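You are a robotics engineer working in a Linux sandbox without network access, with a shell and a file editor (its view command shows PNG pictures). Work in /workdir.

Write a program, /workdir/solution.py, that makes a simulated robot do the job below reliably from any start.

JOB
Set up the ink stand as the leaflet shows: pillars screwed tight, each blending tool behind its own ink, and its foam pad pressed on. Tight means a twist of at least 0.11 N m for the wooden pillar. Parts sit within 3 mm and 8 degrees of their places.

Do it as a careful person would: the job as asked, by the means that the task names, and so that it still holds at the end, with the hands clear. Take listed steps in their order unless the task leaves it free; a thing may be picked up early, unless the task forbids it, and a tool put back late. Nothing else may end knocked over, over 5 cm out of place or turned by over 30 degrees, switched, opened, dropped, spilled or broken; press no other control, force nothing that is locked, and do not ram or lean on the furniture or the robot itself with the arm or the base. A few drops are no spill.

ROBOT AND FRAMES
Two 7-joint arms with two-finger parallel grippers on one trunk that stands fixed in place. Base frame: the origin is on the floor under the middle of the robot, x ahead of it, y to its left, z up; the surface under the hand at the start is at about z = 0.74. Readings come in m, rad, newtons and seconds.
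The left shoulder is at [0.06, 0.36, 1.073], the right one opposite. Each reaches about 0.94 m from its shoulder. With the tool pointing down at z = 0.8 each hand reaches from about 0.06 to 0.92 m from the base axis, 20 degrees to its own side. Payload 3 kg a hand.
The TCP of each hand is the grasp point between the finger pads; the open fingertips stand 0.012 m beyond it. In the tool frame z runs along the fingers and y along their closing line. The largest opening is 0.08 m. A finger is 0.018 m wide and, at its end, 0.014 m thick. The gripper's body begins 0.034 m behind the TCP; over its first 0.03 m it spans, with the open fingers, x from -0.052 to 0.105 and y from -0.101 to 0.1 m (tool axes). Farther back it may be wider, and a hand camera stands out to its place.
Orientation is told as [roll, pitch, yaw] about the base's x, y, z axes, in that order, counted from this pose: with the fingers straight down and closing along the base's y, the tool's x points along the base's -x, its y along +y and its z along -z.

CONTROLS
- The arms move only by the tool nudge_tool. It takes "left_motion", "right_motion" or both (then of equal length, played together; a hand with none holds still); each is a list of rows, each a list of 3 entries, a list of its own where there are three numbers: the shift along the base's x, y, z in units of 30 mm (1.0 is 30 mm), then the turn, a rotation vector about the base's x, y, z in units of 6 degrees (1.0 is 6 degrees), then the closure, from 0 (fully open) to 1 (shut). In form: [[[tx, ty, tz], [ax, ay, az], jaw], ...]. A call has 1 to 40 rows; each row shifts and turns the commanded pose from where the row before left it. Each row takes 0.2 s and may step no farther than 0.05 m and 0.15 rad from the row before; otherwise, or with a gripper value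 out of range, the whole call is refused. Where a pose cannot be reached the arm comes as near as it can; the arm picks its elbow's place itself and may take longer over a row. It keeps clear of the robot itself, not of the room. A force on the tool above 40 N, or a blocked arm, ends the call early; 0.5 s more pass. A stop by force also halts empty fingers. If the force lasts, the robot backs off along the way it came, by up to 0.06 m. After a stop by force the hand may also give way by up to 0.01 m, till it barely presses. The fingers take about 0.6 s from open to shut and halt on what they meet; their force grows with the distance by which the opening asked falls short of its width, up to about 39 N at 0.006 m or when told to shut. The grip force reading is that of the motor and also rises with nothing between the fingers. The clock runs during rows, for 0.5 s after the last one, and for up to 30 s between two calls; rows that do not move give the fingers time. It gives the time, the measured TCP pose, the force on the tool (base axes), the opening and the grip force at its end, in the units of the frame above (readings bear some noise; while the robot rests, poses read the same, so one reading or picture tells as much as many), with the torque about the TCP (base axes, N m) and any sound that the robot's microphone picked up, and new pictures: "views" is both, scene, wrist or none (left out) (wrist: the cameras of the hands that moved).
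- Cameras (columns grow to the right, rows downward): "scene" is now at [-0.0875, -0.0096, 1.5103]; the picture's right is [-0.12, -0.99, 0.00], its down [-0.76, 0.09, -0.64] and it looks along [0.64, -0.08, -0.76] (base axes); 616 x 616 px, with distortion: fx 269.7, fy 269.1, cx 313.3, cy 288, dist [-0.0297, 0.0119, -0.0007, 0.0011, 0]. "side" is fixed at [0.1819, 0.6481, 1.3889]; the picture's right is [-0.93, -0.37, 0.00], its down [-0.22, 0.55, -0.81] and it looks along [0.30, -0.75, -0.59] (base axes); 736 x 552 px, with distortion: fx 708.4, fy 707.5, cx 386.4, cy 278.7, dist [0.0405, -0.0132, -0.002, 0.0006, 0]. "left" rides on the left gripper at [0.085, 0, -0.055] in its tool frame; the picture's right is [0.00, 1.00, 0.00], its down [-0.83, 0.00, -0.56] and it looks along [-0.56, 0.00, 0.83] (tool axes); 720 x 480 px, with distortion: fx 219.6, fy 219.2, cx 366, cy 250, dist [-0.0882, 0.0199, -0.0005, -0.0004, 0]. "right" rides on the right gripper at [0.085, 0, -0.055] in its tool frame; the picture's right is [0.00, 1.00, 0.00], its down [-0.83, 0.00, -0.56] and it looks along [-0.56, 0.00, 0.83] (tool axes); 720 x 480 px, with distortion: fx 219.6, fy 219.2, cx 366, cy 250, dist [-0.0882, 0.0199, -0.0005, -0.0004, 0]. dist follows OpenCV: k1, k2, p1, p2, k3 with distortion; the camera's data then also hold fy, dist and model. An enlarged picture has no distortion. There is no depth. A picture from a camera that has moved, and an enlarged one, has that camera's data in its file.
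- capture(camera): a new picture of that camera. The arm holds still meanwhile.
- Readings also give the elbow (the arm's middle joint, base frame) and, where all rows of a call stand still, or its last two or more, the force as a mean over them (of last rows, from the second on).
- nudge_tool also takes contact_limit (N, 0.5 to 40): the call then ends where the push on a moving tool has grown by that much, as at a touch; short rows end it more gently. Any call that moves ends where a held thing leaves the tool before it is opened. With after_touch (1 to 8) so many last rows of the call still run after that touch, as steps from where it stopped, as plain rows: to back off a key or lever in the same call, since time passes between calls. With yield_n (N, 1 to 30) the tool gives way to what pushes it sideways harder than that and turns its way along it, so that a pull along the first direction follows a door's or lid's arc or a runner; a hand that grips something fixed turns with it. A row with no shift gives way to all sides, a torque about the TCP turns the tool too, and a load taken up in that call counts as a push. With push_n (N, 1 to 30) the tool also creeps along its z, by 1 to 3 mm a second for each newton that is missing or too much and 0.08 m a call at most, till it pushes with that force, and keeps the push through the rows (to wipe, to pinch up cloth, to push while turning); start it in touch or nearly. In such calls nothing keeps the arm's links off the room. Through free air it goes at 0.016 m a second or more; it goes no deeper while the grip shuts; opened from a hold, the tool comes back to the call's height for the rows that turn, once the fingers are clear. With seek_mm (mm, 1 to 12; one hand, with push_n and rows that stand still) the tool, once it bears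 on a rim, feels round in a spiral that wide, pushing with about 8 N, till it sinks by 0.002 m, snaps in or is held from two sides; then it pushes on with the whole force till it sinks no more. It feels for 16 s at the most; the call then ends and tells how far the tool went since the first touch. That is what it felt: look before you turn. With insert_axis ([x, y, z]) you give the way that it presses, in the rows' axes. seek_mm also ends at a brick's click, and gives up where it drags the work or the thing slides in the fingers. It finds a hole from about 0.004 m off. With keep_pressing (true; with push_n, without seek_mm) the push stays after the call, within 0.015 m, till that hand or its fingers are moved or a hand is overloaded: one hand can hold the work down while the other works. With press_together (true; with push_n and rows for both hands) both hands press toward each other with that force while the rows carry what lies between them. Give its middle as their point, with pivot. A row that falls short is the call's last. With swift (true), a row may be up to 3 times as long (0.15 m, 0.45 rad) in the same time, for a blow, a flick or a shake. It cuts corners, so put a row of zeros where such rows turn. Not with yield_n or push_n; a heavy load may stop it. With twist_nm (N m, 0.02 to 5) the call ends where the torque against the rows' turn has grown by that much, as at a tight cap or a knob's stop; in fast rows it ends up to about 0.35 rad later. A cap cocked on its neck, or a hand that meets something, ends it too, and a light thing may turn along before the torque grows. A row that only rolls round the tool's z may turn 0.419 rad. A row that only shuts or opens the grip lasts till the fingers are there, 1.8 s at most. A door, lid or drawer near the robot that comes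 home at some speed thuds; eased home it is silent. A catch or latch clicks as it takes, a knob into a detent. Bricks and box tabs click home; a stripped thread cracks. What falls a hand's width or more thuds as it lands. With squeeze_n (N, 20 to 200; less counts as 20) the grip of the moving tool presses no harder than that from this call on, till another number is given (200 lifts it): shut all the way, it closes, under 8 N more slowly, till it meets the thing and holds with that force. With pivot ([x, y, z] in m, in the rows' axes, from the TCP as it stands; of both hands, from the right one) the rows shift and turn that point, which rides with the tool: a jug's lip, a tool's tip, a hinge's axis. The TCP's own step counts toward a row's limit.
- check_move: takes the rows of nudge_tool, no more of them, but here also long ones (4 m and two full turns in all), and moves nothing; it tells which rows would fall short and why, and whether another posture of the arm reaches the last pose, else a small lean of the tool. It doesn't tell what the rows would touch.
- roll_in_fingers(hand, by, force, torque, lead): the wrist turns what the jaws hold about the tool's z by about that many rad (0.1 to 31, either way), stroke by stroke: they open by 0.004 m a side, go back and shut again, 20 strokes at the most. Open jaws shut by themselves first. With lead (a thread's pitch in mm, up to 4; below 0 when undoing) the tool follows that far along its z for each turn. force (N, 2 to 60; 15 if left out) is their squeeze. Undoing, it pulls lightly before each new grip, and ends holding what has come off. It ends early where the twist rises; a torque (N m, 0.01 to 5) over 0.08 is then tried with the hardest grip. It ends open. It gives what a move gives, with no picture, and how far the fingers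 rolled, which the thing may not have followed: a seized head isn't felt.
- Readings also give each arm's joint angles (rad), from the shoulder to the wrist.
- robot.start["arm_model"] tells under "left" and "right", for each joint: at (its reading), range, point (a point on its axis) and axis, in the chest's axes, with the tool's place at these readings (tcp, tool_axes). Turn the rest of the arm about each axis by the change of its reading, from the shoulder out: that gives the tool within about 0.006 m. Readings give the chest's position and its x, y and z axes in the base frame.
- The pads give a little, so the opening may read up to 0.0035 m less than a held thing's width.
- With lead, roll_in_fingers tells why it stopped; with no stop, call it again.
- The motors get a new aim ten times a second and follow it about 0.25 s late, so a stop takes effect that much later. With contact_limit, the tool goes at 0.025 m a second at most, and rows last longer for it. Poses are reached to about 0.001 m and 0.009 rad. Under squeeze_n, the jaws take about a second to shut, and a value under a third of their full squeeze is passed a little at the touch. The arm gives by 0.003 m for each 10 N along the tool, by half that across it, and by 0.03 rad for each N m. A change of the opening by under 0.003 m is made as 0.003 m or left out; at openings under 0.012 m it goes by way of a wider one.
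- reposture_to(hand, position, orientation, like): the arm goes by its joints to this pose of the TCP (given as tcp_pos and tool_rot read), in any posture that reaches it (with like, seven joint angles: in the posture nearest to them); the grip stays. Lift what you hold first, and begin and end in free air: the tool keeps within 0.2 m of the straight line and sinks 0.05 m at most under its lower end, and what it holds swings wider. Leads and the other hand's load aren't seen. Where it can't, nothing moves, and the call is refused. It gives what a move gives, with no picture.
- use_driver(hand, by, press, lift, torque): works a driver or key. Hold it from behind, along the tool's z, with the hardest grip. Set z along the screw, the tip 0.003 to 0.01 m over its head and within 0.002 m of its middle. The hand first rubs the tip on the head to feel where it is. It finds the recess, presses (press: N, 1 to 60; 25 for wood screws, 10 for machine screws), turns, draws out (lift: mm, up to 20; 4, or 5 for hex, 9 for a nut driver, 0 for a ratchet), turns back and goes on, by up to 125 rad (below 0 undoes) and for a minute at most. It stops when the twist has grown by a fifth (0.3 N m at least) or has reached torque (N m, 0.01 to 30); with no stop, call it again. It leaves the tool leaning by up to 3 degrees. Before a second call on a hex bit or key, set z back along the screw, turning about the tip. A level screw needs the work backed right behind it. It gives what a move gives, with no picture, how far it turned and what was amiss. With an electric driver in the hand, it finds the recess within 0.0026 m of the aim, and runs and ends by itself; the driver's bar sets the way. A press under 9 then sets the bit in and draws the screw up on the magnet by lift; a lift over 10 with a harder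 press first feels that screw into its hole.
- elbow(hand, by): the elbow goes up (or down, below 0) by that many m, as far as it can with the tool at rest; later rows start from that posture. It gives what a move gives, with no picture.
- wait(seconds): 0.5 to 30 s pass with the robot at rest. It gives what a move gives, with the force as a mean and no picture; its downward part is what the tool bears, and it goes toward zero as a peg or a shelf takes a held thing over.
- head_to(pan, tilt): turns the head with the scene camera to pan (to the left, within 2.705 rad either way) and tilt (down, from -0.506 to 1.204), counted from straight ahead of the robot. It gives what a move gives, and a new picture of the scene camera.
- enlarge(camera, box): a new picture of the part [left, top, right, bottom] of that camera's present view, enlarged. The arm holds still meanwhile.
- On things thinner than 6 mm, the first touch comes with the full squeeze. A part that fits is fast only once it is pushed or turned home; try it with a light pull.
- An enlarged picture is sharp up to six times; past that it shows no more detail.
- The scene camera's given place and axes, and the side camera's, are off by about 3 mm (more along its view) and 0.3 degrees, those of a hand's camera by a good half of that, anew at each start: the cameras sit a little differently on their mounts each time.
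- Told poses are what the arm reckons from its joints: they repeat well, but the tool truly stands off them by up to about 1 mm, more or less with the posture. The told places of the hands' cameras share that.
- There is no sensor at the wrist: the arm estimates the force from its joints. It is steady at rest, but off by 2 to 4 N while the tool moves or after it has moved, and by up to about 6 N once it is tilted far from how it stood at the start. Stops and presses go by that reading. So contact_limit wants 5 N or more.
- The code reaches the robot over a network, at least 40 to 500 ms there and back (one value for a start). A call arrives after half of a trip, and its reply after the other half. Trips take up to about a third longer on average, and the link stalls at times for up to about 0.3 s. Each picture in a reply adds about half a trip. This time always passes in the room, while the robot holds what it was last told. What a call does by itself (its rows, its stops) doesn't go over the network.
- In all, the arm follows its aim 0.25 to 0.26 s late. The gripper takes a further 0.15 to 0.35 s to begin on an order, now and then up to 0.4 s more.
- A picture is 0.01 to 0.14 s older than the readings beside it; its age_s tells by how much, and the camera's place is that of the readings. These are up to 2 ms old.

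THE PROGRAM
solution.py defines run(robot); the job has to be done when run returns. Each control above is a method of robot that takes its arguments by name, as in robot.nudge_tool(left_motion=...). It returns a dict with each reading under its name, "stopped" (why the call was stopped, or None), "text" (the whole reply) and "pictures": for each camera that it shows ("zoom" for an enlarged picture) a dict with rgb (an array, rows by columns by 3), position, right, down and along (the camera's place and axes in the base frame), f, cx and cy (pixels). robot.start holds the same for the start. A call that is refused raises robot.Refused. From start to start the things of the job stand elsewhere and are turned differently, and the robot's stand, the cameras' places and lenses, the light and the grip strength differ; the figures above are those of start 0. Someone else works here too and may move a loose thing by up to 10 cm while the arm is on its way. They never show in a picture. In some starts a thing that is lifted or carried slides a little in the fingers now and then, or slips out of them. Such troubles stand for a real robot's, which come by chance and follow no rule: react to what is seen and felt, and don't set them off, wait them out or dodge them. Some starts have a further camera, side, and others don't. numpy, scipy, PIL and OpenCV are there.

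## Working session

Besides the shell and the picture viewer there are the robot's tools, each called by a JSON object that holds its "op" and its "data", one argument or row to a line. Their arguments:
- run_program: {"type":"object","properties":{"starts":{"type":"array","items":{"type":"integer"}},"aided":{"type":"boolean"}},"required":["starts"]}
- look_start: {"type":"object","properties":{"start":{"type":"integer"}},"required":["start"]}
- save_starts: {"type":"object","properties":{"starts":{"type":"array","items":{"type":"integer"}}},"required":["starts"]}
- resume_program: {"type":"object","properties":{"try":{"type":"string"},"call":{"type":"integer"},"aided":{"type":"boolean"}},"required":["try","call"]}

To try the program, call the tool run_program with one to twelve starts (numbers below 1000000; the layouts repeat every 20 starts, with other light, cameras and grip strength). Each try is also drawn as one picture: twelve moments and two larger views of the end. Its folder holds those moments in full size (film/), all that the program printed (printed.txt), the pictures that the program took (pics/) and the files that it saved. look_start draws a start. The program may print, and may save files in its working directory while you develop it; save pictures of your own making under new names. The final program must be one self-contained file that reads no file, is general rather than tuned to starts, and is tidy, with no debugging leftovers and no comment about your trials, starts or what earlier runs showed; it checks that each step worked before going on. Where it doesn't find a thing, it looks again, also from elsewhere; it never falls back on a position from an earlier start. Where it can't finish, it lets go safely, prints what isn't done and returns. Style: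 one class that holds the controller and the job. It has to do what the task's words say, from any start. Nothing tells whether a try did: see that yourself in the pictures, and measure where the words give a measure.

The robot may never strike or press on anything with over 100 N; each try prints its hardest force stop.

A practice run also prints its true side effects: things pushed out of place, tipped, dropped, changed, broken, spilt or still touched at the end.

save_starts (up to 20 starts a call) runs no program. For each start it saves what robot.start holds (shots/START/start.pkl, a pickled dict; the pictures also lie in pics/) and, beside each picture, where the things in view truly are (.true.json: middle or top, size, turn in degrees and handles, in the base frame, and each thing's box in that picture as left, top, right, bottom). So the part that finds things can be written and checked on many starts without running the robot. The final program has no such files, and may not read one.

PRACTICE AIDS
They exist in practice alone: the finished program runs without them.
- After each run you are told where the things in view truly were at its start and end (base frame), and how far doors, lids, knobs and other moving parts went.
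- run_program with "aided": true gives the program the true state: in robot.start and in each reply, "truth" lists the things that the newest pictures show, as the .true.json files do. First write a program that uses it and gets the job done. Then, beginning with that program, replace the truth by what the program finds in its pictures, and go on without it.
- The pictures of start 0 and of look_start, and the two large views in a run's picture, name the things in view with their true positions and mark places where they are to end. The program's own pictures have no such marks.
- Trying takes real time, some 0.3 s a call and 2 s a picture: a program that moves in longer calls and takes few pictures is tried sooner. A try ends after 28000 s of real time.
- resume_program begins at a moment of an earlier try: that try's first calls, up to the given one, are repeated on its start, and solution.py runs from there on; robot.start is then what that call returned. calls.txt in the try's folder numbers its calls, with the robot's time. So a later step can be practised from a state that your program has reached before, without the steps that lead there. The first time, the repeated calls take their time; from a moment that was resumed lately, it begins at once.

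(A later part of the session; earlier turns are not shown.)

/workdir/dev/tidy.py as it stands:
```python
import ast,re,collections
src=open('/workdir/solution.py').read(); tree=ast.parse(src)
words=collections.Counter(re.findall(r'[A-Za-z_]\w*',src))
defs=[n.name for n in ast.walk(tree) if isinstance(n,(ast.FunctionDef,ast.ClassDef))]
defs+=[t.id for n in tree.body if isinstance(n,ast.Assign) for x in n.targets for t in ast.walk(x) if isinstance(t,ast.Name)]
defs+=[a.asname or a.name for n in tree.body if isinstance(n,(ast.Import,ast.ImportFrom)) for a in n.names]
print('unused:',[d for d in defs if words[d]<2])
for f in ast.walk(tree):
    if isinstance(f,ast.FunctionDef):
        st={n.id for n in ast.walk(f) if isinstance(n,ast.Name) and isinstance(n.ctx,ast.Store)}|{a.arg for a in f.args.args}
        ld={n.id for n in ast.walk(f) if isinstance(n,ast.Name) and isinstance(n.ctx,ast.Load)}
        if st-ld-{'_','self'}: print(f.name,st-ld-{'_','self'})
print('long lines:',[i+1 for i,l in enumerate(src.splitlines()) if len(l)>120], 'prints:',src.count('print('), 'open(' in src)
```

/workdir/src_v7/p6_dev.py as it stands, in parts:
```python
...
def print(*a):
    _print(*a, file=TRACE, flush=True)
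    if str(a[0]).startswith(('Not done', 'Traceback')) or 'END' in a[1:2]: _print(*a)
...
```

View /workdir/runs/056_start99/film.png

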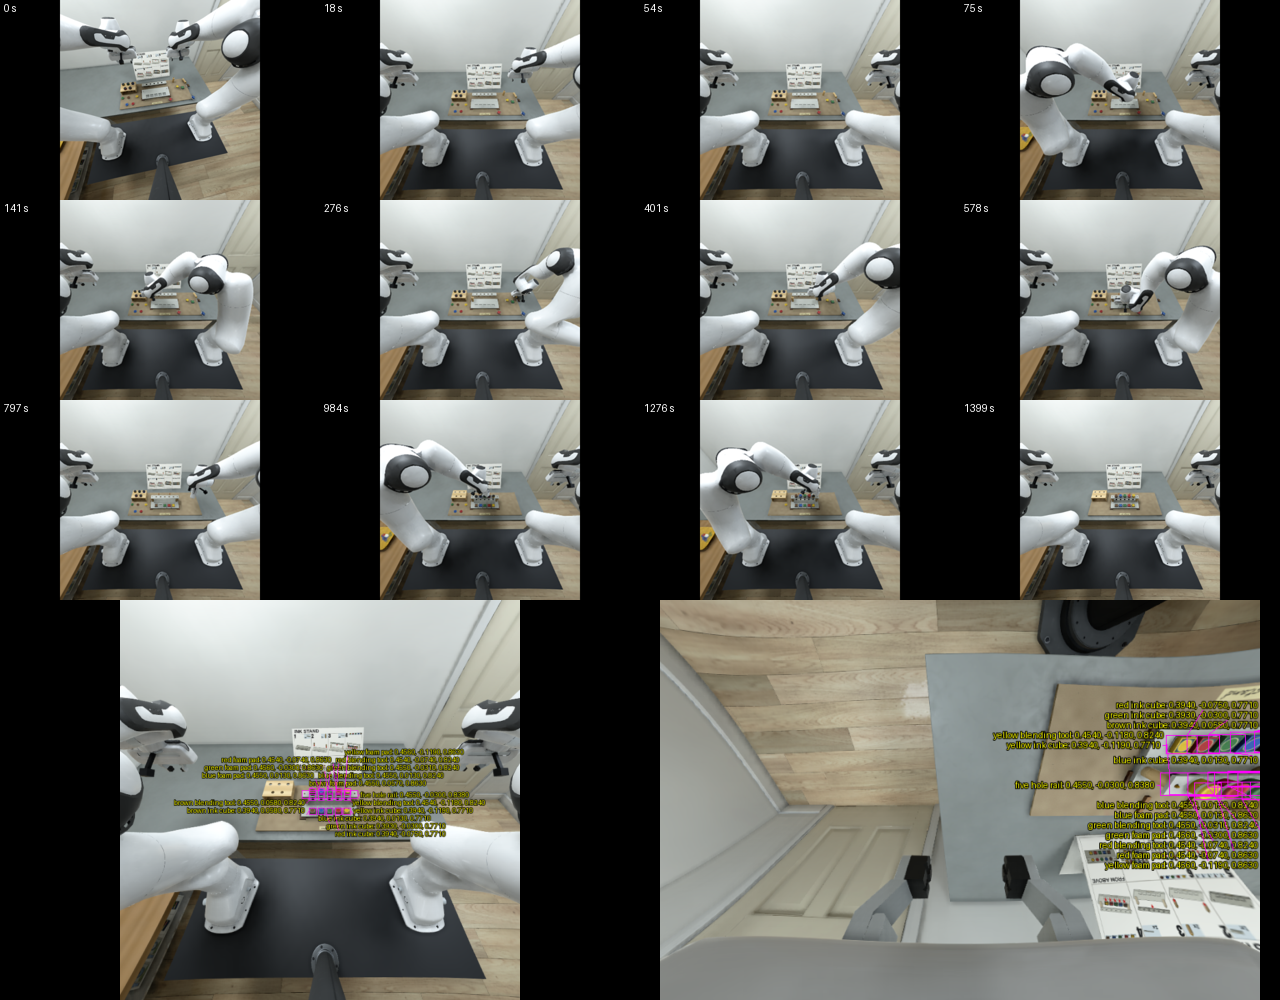

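```bash
cd /workdir; head -c 900 runs/056_start99/calls.txt; echo; echo ...; for r in runs/055_start9* runs/056_start*; do echo "== $r"; grep -n -i -E "roll_in|twist|left the tool|thud|crack" $r/calls.txt | cut -c1-220 | head -24; done | head -150
```

```text
1 1.0 s nudge_tool
2 3.2 s reposture_to
3 4.2 s nudge_tool
4 5.3 s nudge_tool
5 6.3 s nudge_tool
6 9.0 s reposture_to
7 10.8 s nudge_tool
8 12.0 s head_to
9 12.2 s enlarge
10 13.1 s enlarge
11 13.8 s enlarge
12 15.4 s nudge_tool
13 18.0 s reposture_to
14 19.8 s nudge_tool
15 21.9 s reposture_to
16 22.9 s nudge_tool
17 23.0 s enlarge
18 24.2 s nudge_tool
19 26.0 s reposture_to
20 27.0 s nudge_tool
21 27.1 s enlarge
22 28.3 s nudge_tool
23 30.2 s reposture_to
24 31.3 s nudge_tool
25 31.4 s enlarge
26 32.5 s nudge_tool
27 33.8 s reposture_to
28 34.9 s nudge_tool
29 35.0 s enlarge
30 36.6 s nudge_tool
31 39.8 s reposture_to
32 40.9 s nudge_tool
33 41.0 s enlarge
34 42.1 s nudge_tool
35 43.8 s reposture_to
36 44.8 s nudge_tool
37 44.9 s enlarge
38 46.0 s nudge_tool
39 48.1 s reposture_to
40 49.1 s nudge_tool
41 49.3 s enlarge
42 50.4 s nudge_tool
43 51.7 s reposture_to
44 52.8 s nudge_tool
45
...
== runs/055_start94
141:141 275.9 s roll_in_fingers
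142:142 323.6 s roll_in_fingers
165:165 416.5 s roll_in_fingers
166:166 462.4 s roll_in_fingers
== runs/055_start95
120:120 257.5 s roll_in_fingers
121:121 303.6 s roll_in_fingers
204:204 528.9 s roll_in_fingers
205:205 565.8 s roll_in_fingers
== runs/055_start96
100:100 211.9 s roll_in_fingers
101:101 257.9 s roll_in_fingers
143:143 384.7 s roll_in_fingers
144:144 431.6 s roll_in_fingers
== runs/055_start97
119:119 242.6 s roll_in_fingers
120:120 288.4 s roll_in_fingers
166:166 422.9 s roll_in_fingers
167:167 468.6 s roll_in_fingers
== runs/056_start100
117:117 268.9 s roll_in_fingers
118:118 304.2 s roll_in_fingers
161:161 439.0 s roll_in_fingers
162:162 473.7 s roll_in_fingers
== runs/056_start101
115:115 270.4 s roll_in_fingers
116:116 306.4 s roll_in_fingers
160:160 446.6 s roll_in_fingers
161:161 489.5 s roll_in_fingers
== runs/056_start102
100:100 242.4 s roll_in_fingers
101:101 290.6 s roll_in_fingers
126:126 393.7 s roll_in_fingers
127:127 430.2 s roll_in_fingers
== runs/056_start103
97:97 208.7 s roll_in_fingers
98:98 255.0 s roll_in_fingers
139:139 383.6 s roll_in_fingers
140:140 437.2 s roll_in_fingers
== runs/056_start98
121:121 264.8 s roll_in_fingers
122:122 312.6 s roll_in_fingers
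166:166 447.0 s roll_in_fingers
167:167 495.7 s roll_in_fingers
== runs/056_start99
101:101 216.5 s roll_in_fingers
102:102 260.8 s roll_in_fingers
190:190 475.1 s roll_in_fingers
191:191 519.7 s roll_in_fingers
```

```bash
cd /workdir; grep -n -i -E "twist|TIGHT|torque" solution.py | head -40; python - <<'E'
import numpy as np
# (start rail x, y), end rail, then cube/tool/pad per colour
D={98:((.555,-.08),(.455,-.081),[(.394,.007,.454,.008,.454,.008),(.393,-.036,.454,-.036,.454,-.036),(.394,-.081,.455,-.08,.455,-.08),(.393,-.124,.455,-.124,.455,-.123),(.393,-.168,.456,-.168,.456,-.168)]),
99:((.555,-.03),(.455,-.03),[(.394,.058,.455,.058,.455,.057),(.394,.013,.455,.013,.455,.013),(.393,-.03,.455,-.031,.456,-.03),(.394,-.075,.454,-.074,.454,-.074),(.394,-.119,.454,-.118,.456,-.119)]),
100:((.655,-.08),(.555,-.081),[(.493,.007,.555,.007,.556,.007),(.492,-.036,.555,-.036,.555,-.037),(.493,-.08,.554,-.081,.554,-.081),(.493,-.125,.556,-.126,.555,-.124),(.492,-.168,.555,-.169,.554,-.167)]),
101:((.655,-.03),(.555,-.031),[(.493,.058,.555,.057,.555,.057),(.493,.013,.554,.013,.555,.013),(.494,-.03,.555,-.031,.555,-.031),(.493,-.074,.554,-.075,.554,-.075),(.493,-.118,.554,-.118,.555,-.118)]),
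102:((.705,.02),(.605,.019),[(.543,.107,.605,.107,.606,.107),(.543,.064,.606,.063,.606,.063),(.543,.02,.605,.02,.606,.02),(.543,-.025,.605,-.024,.606,-.024),(.543,-.068,.605,-.068,.605,-.066)]),
103:((.655,.02),(.555,.019),[(.493,.108,.554,.108,.554,.107),(.494,.064,.554,.064,.555,.064),(.494,.02,.555,.02,.555,.019),(.494,-.025,.555,-.024,.555,-.023),(.494,-.068,.554,-.068,.554,-.067)])}
for s,((x,y),r,P) in D.items():
    x-=.1; e=[np.hypot(r[0]-x,r[1]-y)]
    for k,p in enumerate(P):
        yy=y+.088-.044*k
        e+=[np.hypot(p[0]-x+.062,p[1]-yy),np.hypot(p[2]-x,p[3]-yy),np.hypot(p[4]-x,p[5]-yy)]
    print(s,'worst offset mm %.1f'%(1000*max(e)))
E
```

```text
932:TIGHT_TORQUE, PAD_PRESS, DRAG_PRESS = 0.16, 11, 7
1521:    def screw_tight(self, hand, goal):
1522:        """Turns the pillar that stands on a stud until it is tight."""
1525:            stopped = self.call("roll_in_fingers", hand=hand, by=25, torque=TIGHT_TORQUE, lead=1.0)
1527:            if stopped and "torque asked" in stopped:
1529:        raise Setback("the pillar does not get tight")
1669:            self.screw_tight(hand, goal)
98 worst offset mm 1.4
99 worst offset mm 1.4
100 worst offset mm 2.2
101 worst offset mm 1.4
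102 worst offset mm 2.0
103 worst offset mm 1.4
```

```bash
cd /workdir; sed -n 1515,1532p solution.py; sed -n 1640,1790p solution.py; python dev/tidy.py 2>&1 | tail -5
```

```text
            self.inspect_held(hand)
        if not self.feel_to(hand, self.aim(hand, goals, False, entry + SLIDE), 8, 0.015):
            raise Setback(f"something is in the way of the {self.held.kind}")
        self.release(hand)
        self.withdraw(hand)

    def screw_tight(self, hand, goal):
        """Turns the pillar that stands on a stud until it is tight."""
        self.move(hand, frame(spin(z=heading(-self.tool(hand)[:3, 0])) @ DOWN, goal[:3, 3] + 0.028 * UP))
        for _ in range(4):
            stopped = self.call("roll_in_fingers", hand=hand, by=25, torque=TIGHT_TORQUE, lead=1.0)
            self.jaws[hand] = 1 - self.opening(hand) / 0.08
            if stopped and "torque asked" in stopped:
                return
        raise Setback("the pillar does not get tight")

    def touch_pose(self, hand, thing, point, slide, turns=24, also=()):
        """A pose with the shut fingertips at a point, from which they have room to slide a thing, or None."""
        offsets = [self.overhang(hand, pad, seat)]
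        to_goal = (goal - pad.pose)[:3, 3] @ plate[:3, 0]
        way = np.copysign(1, to_goal) * plate[:3, 0]
        for reach in (NUDGE + PLAY - abs(to_goal), -PLAY):
            self.settle(hand, shift(*reach * way) @ around, 0.02)
            self.set_opening(hand, WIDTH["pad"] + 2 * PLAY)
            self.set_opening(hand, opening)
            offsets.append(self.overhang(hand, pad, seat))
        self.withdraw(hand)
        return np.ptp(np.dot(offsets, way)) < 0.4 * NUDGE

    def press_on(self, hand, pad, seat):
        """Presses a pad onto its tool and sets the two in the middle of their play; tells whether they sit well."""
        offset, force = self.overhang(hand, pad, seat), PAD_PRESS
        if np.linalg.norm(offset) > 0.002 + 0.0003 * self.misses["pad", seat]:
            return False
        goal = shift(*offset / 2) @ self.seat_pose("pad", seat, hand)
        for slack in (0.0012, 0.0016, 0.002, SLACK):
            if not self.press(hand, pad, (goal - pad.pose)[:3, 3] * [1, 1, 0], force):
                break
            holds = self.holds_on(hand, pad, seat, goal)
            if self.in_place(hand, pad, goal, slack) and holds:
                return True
            force += 5 * (not holds)
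        return False

    def fasten(self, hand, thing, seat, goal):
        """Screws or presses home a thing that has been put into its place, and checks how it sits."""
        if thing.kind == "pillar":
            self.screw_tight(hand, goal)
        self.withdraw(hand)
        good = self.in_place(hand, thing, goal, SLACK) and (thing.kind != "pad" or self.press_on(hand, thing, seat))
        for _ in range(3):
            if thing.kind == "cube" and not good and apart(thing.pose, goal) < 0.012:
                way = (goal[:3, 3] - thing.pose[:3, 3]) * [1, 1, 0] + 0.02 * thing.pose[:3, 2] * [1, 1, 0]
                if self.press(hand, thing, way):
                    self.study(hand, thing, goal)
                    good = self.in_place(hand, thing, goal, SLACK)
        thing.seat, thing.checked = seat if good else None, True
        self.misses[thing.kind, seat] += not good

    def resume(self, thing, seat):
        """Goes on with a thing that is found at its place."""
        hand, kind = self.working, thing.kind
        self.study(hand, thing)
        goal = self.seat_in(self.look(hand, self.surroundings(kind, seat, hand)), hand, thing, seat)
        if kind == "pillar":
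            _, place = self.placing(hand, thing, grips(kind)[0][1], [shift(*thing.pose[:3, 3])], True, self.tool(hand))
            if place is None or np.linalg.norm(thing.pose[:2, 3] - goal[:2, 3]) > 0.004:
                return
            self.travel(hand, raised(place, 0.03))
            self.move(hand, place, contact_limit=12)
        self.fasten(hand, thing, seat, goal)

    def advance(self, kind):
        """Moves one part of that kind into its place, or nearer to it."""
        def urgency(thing):
            on_plate = distance_to(placed(SOLIDS["plate"], self.fixtures["plate"]), thing.pose[None, :3, 3])[0] < 0.04
            seat, lying = self.seat_for(thing) or 0, tilt_of(thing.pose) > 0.8
            return self.misses[kind, seat] // 3, not on_plate, lying != (kind == "tool"), kind == "cube" and seat % 2

        things = sorted((thing for thing in self.loose(kind) if self.seat_for(thing) is not None), key=urgency)
        things = [self.blocker(thing) or thing for thing in things]
        for thing in things:
            seat = self.seat_for(thing)
            if thing.kind == kind and seat is not None and not thing.checked \
                    and apart(thing.pose, self.seat_pose(kind, seat, "right")) < 0.01:
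                self.resume(thing, seat)
                if thing.seat is not None:
                    return
            plan = self.plan(thing)
            if plan:
                break
        else:
            self.make_room(things)
            return
        plan = self.pick(thing, plan)
        if plan and plan.final:
            seat = self.seat_for(thing)
            goal = self.insert(plan.hand, seat)
            self.release(plan.hand)
            thing.pose = min(variants(kind, goal), key=lambda pose: np.linalg.norm(pose - thing.pose))
            self.fasten(plan.hand, thing, seat, goal)
        elif plan:
            self.set_down(plan.hand, plan.goals)

    def review(self):
        """Looks over the finished stand; a cube or pad that has left its place counts as loose again."""
        hand, views = self.working, []
        for y in (0.06, -0.06):
            self.hold_camera(hand, (-0.09, y, 0.21), 0, 0)
            views.append(self.look(hand, apply(self.plates[hand], corners_of([box(-0.06, 0.06, -0.12, 0.12, 0, 0.1)]))))
        for thing in self.seated("cube") + self.seated("pad"):
            seen = sighting(thing.kind, thing.pose, [behind(view, self.solids(thing)) for view in views])
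            if seen.merit < 0.45 or apart(seen.pose, thing.pose) > 0.005:
                seat, thing.seat = thing.seat, None
                self.resume(thing, seat)
        if self.unfinished():
            raise Setback("a part has left its place")

    def let_go(self):
        """Puts whatever is held back, or else on a free spot, and draws the hand clear."""
        hand, thing = self.working, self.held
        if thing:
            self.set_opening(hand, 0)
            spots = itertools.chain([[thing.origin]], self.stopovers(thing))
            for goals in itertools.takewhile(lambda _: self.held and self.gripped(hand), spots):
                with contextlib.suppress(Setback, self.robot.Refused):
                    self.set_down(hand, goals)
        if self.held and self.opening(hand) > 0.004:
            self.move(hand, shift(z=TABLE_Z + 0.014 - self.tool(hand)[2, 3]) @ self.tool(hand), contact_limit=8)
            self.release(hand)
        self.held = None
        if hand:
            self.move(hand, shift(z=max(0.0, TABLE_Z + 0.17 - self.tool(hand)[2, 3])) @ self.tool(hand))

    def unfinished(self):
        return [kind for kind in COUNT if len(self.seated(kind)) < COUNT[kind]]

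    def work(self):
        """Looks around and builds on, until the stand is complete or a step does not work."""
        if not self.fixtures:
            self.find_kit()
        self.survey()
        while self.unfinished():
            self.moves += 1
            if self.moves > MOST_MOVES:
                return
            before = sum(thing.seat is not None for thing in self.things)
            self.advance(self.unfinished()[0])
            if sum(thing.seat is not None for thing in self.things) > before:
                self.setbacks = 0
        self.review()

    def run(self):
        while self.setbacks < MOST_SETBACKS:
            try:
                self.work()
                break
            except (Setback, self.robot.Refused) as setback:
                print("Setback:", setback)
                self.setbacks += 1
                self.let_go()
        with contextlib.suppress(Setback):
            self.use(None)
        for kind in self.unfinished():
            print(f"Not done: {COUNT[kind] - len(self.seated(kind))} of {COUNT[kind]} {kind}s are not in place.")


def run(robot):
    InkStand(robot).run()
unused: ['__init__']
long lines: [] prints: 2 False
```

```bash
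cd /workdir; for r in runs/055_start94 runs/055_start95 runs/056_start99; do echo "== $r"; grep -v -E "^[0-9]+ [0-9.]+ s [a-z_]+$" $r/calls.txt | head; ls $r/film; done; sed -n 102,192p runs/056_start99/calls.txt | awk '{printf "%s:%s ", $1, $4}'; echo; ls runs/056_start99/pics | grep png | tail -8
```

```text
== runs/055_start94
00_0s.png
01_21s.png
02_47s.png
03_103s.png
04_128s.png
05_160s.png
06_276s.png
07_462s.png
08_573s.png
09_789s.png
10_970s.png
11_1187s.png
== runs/055_start95
00_0s.png
01_35s.png
02_60s.png
03_95s.png
04_146s.png
05_304s.png
06_396s.png
07_632s.png
08_779s.png
09_1070s.png
10_1251s.png
11_1403s.png
== runs/056_start99
00_0s.png
01_18s.png
02_54s.png
03_75s.png
04_141s.png
05_276s.png
06_401s.png
07_578s.png
08_797s.png
09_984s.png
10_1276s.png
11_1399s.png
102:roll_in_fingers 103:nudge_tool 104:enlarge 105:nudge_tool 106:reposture_to 107:nudge_tool 108:reposture_to 109:nudge_tool 110:enlarge 111:nudge_tool 112:nudge_tool 113:nudge_tool 114:nudge_tool 115:nudge_tool 116:reposture_to 117:nudge_tool 118:reposture_to 119:nudge_tool 120:enlarge 121:nudge_tool 122:nudge_tool 123:nudge_tool 124:nudge_tool 125:nudge_tool 126:reposture_to 127:nudge_tool 128:reposture_to 129:nudge_tool 130:enlarge 131:nudge_tool 132:nudge_tool 133:nudge_tool 134:nudge_tool 135:nudge_tool 136:nudge_tool 137:reposture_to 138:nudge_tool 139:nudge_tool 140:nudge_tool 141:reposture_to 142:nudge_tool 143:enlarge 144:nudge_tool 145:reposture_to 146:nudge_tool 147:enlarge 148:nudge_tool 149:reposture_to 150:nudge_tool 151:enlarge 152:nudge_tool 153:reposture_to 154:nudge_tool 155:nudge_tool 156:reposture_to 157:nudge_tool 158:reposture_to 159:nudge_tool 160:enlarge 161:nudge_tool 162:reposture_to 163:nudge_tool 164:enlarge 165:nudge_tool 166:reposture_to 167:nudge_tool 168:enlarge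 169:nudge_tool 170:reposture_to 171:nudge_tool 172:nudge_tool 173:reposture_to 174:nudge_tool 175:enlarge 176:nudge_tool 177:nudge_tool 178:nudge_tool 179:nudge_tool 180:nudge_tool 181:reposture_to 182:nudge_tool 183:enlarge 184:nudge_tool 185:nudge_tool 186:nudge_tool 187:nudge_tool 188:nudge_tool 189:nudge_tool 190:roll_in_fingers 191:roll_in_fingers 192:nudge_tool 
796_zoom.png
797_zoom.png
809_zoom.png
817_zoom.png
821_zoom.png
823_zoom.png
827_zoom.png
831_zoom.png
```

```bash
cd /workdir; python - <<'E'
import glob
from PIL import Image, ImageDraw
runs=sorted(glob.glob('runs/055_start*')+glob.glob('runs/056_start*'),key=lambda r:int(r.split('start')[1]))
W,H=400,330
M=Image.new('RGB',(W*4,H*3))
for i,r in enumerate(runs):
    p=sorted(glob.glob(r+'/pics/*zoom.png'),key=lambda f:int(f.split('/')[-1].split('_')[0]))[-1]
    im=Image.open(p).convert('RGB'); im.thumbnail((W,H))
    ImageDraw.Draw(im).text((5,5),r.split('_')[1],fill=(255,0,255))
    M.paste(im,(W*(i%4),H*(i//4)))
M.save('dev/last_ten.png')
E
for r in runs/055_start9* runs/056_start*; do cmp $r/solution.py solution.py || echo differs $r; done; grep -n -E "open\(|np\.load|imread|truth|pickle" solution.py
```

```text
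(no output)
```

View /workdir/dev/last_ten.png

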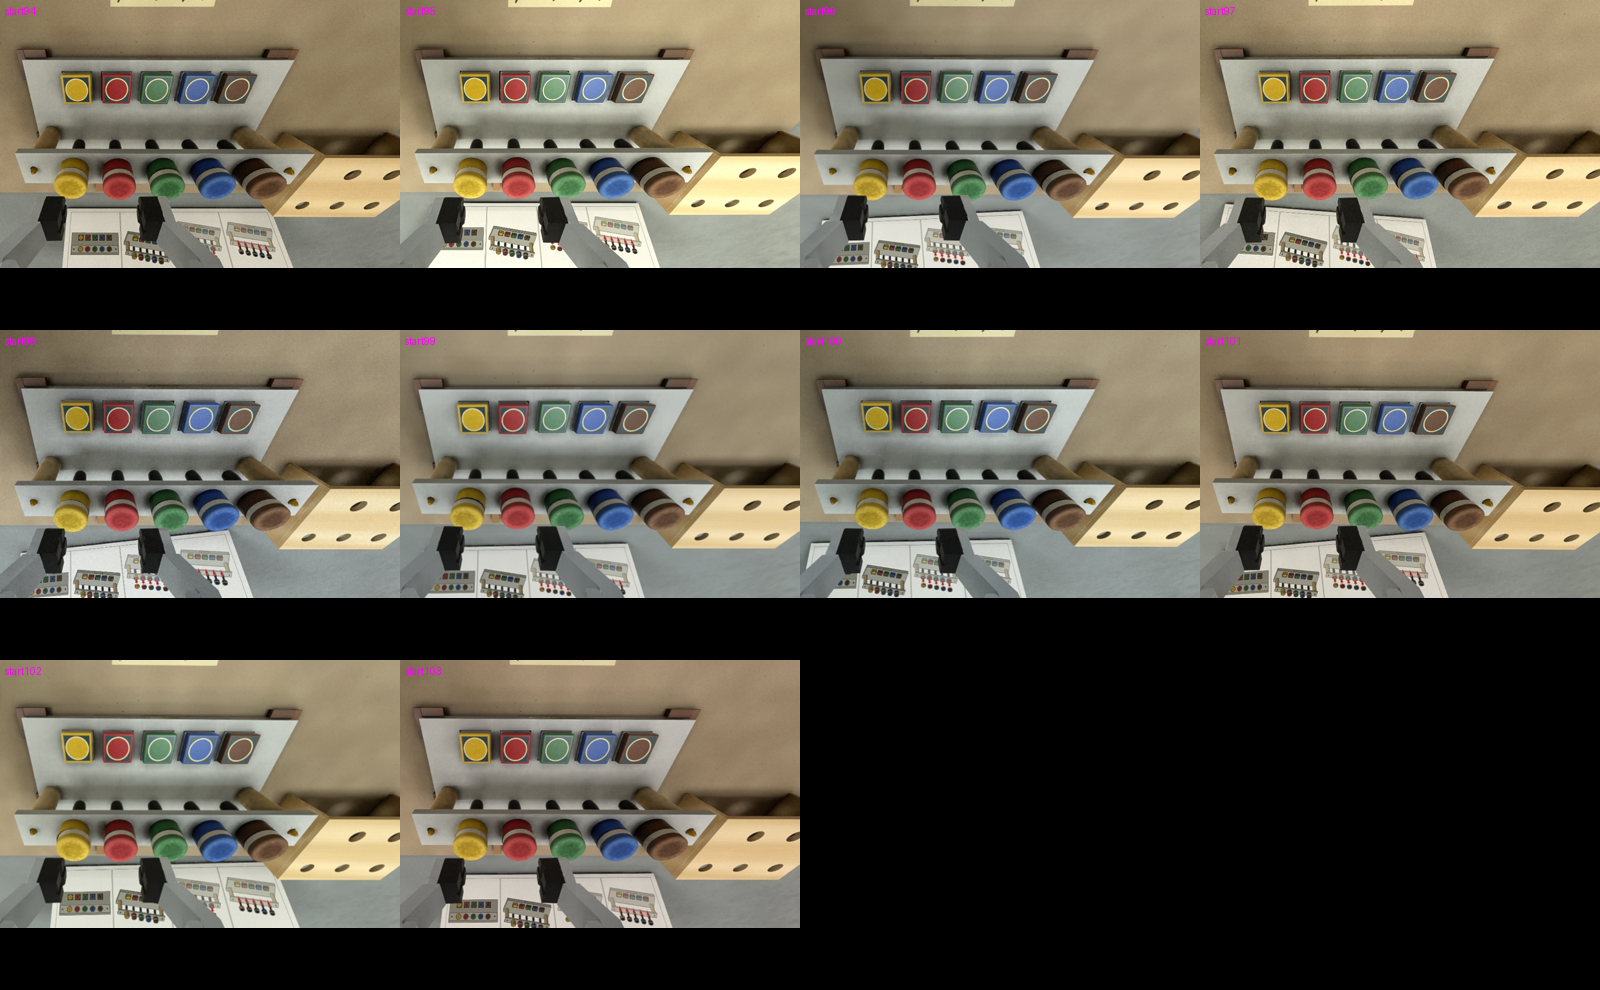

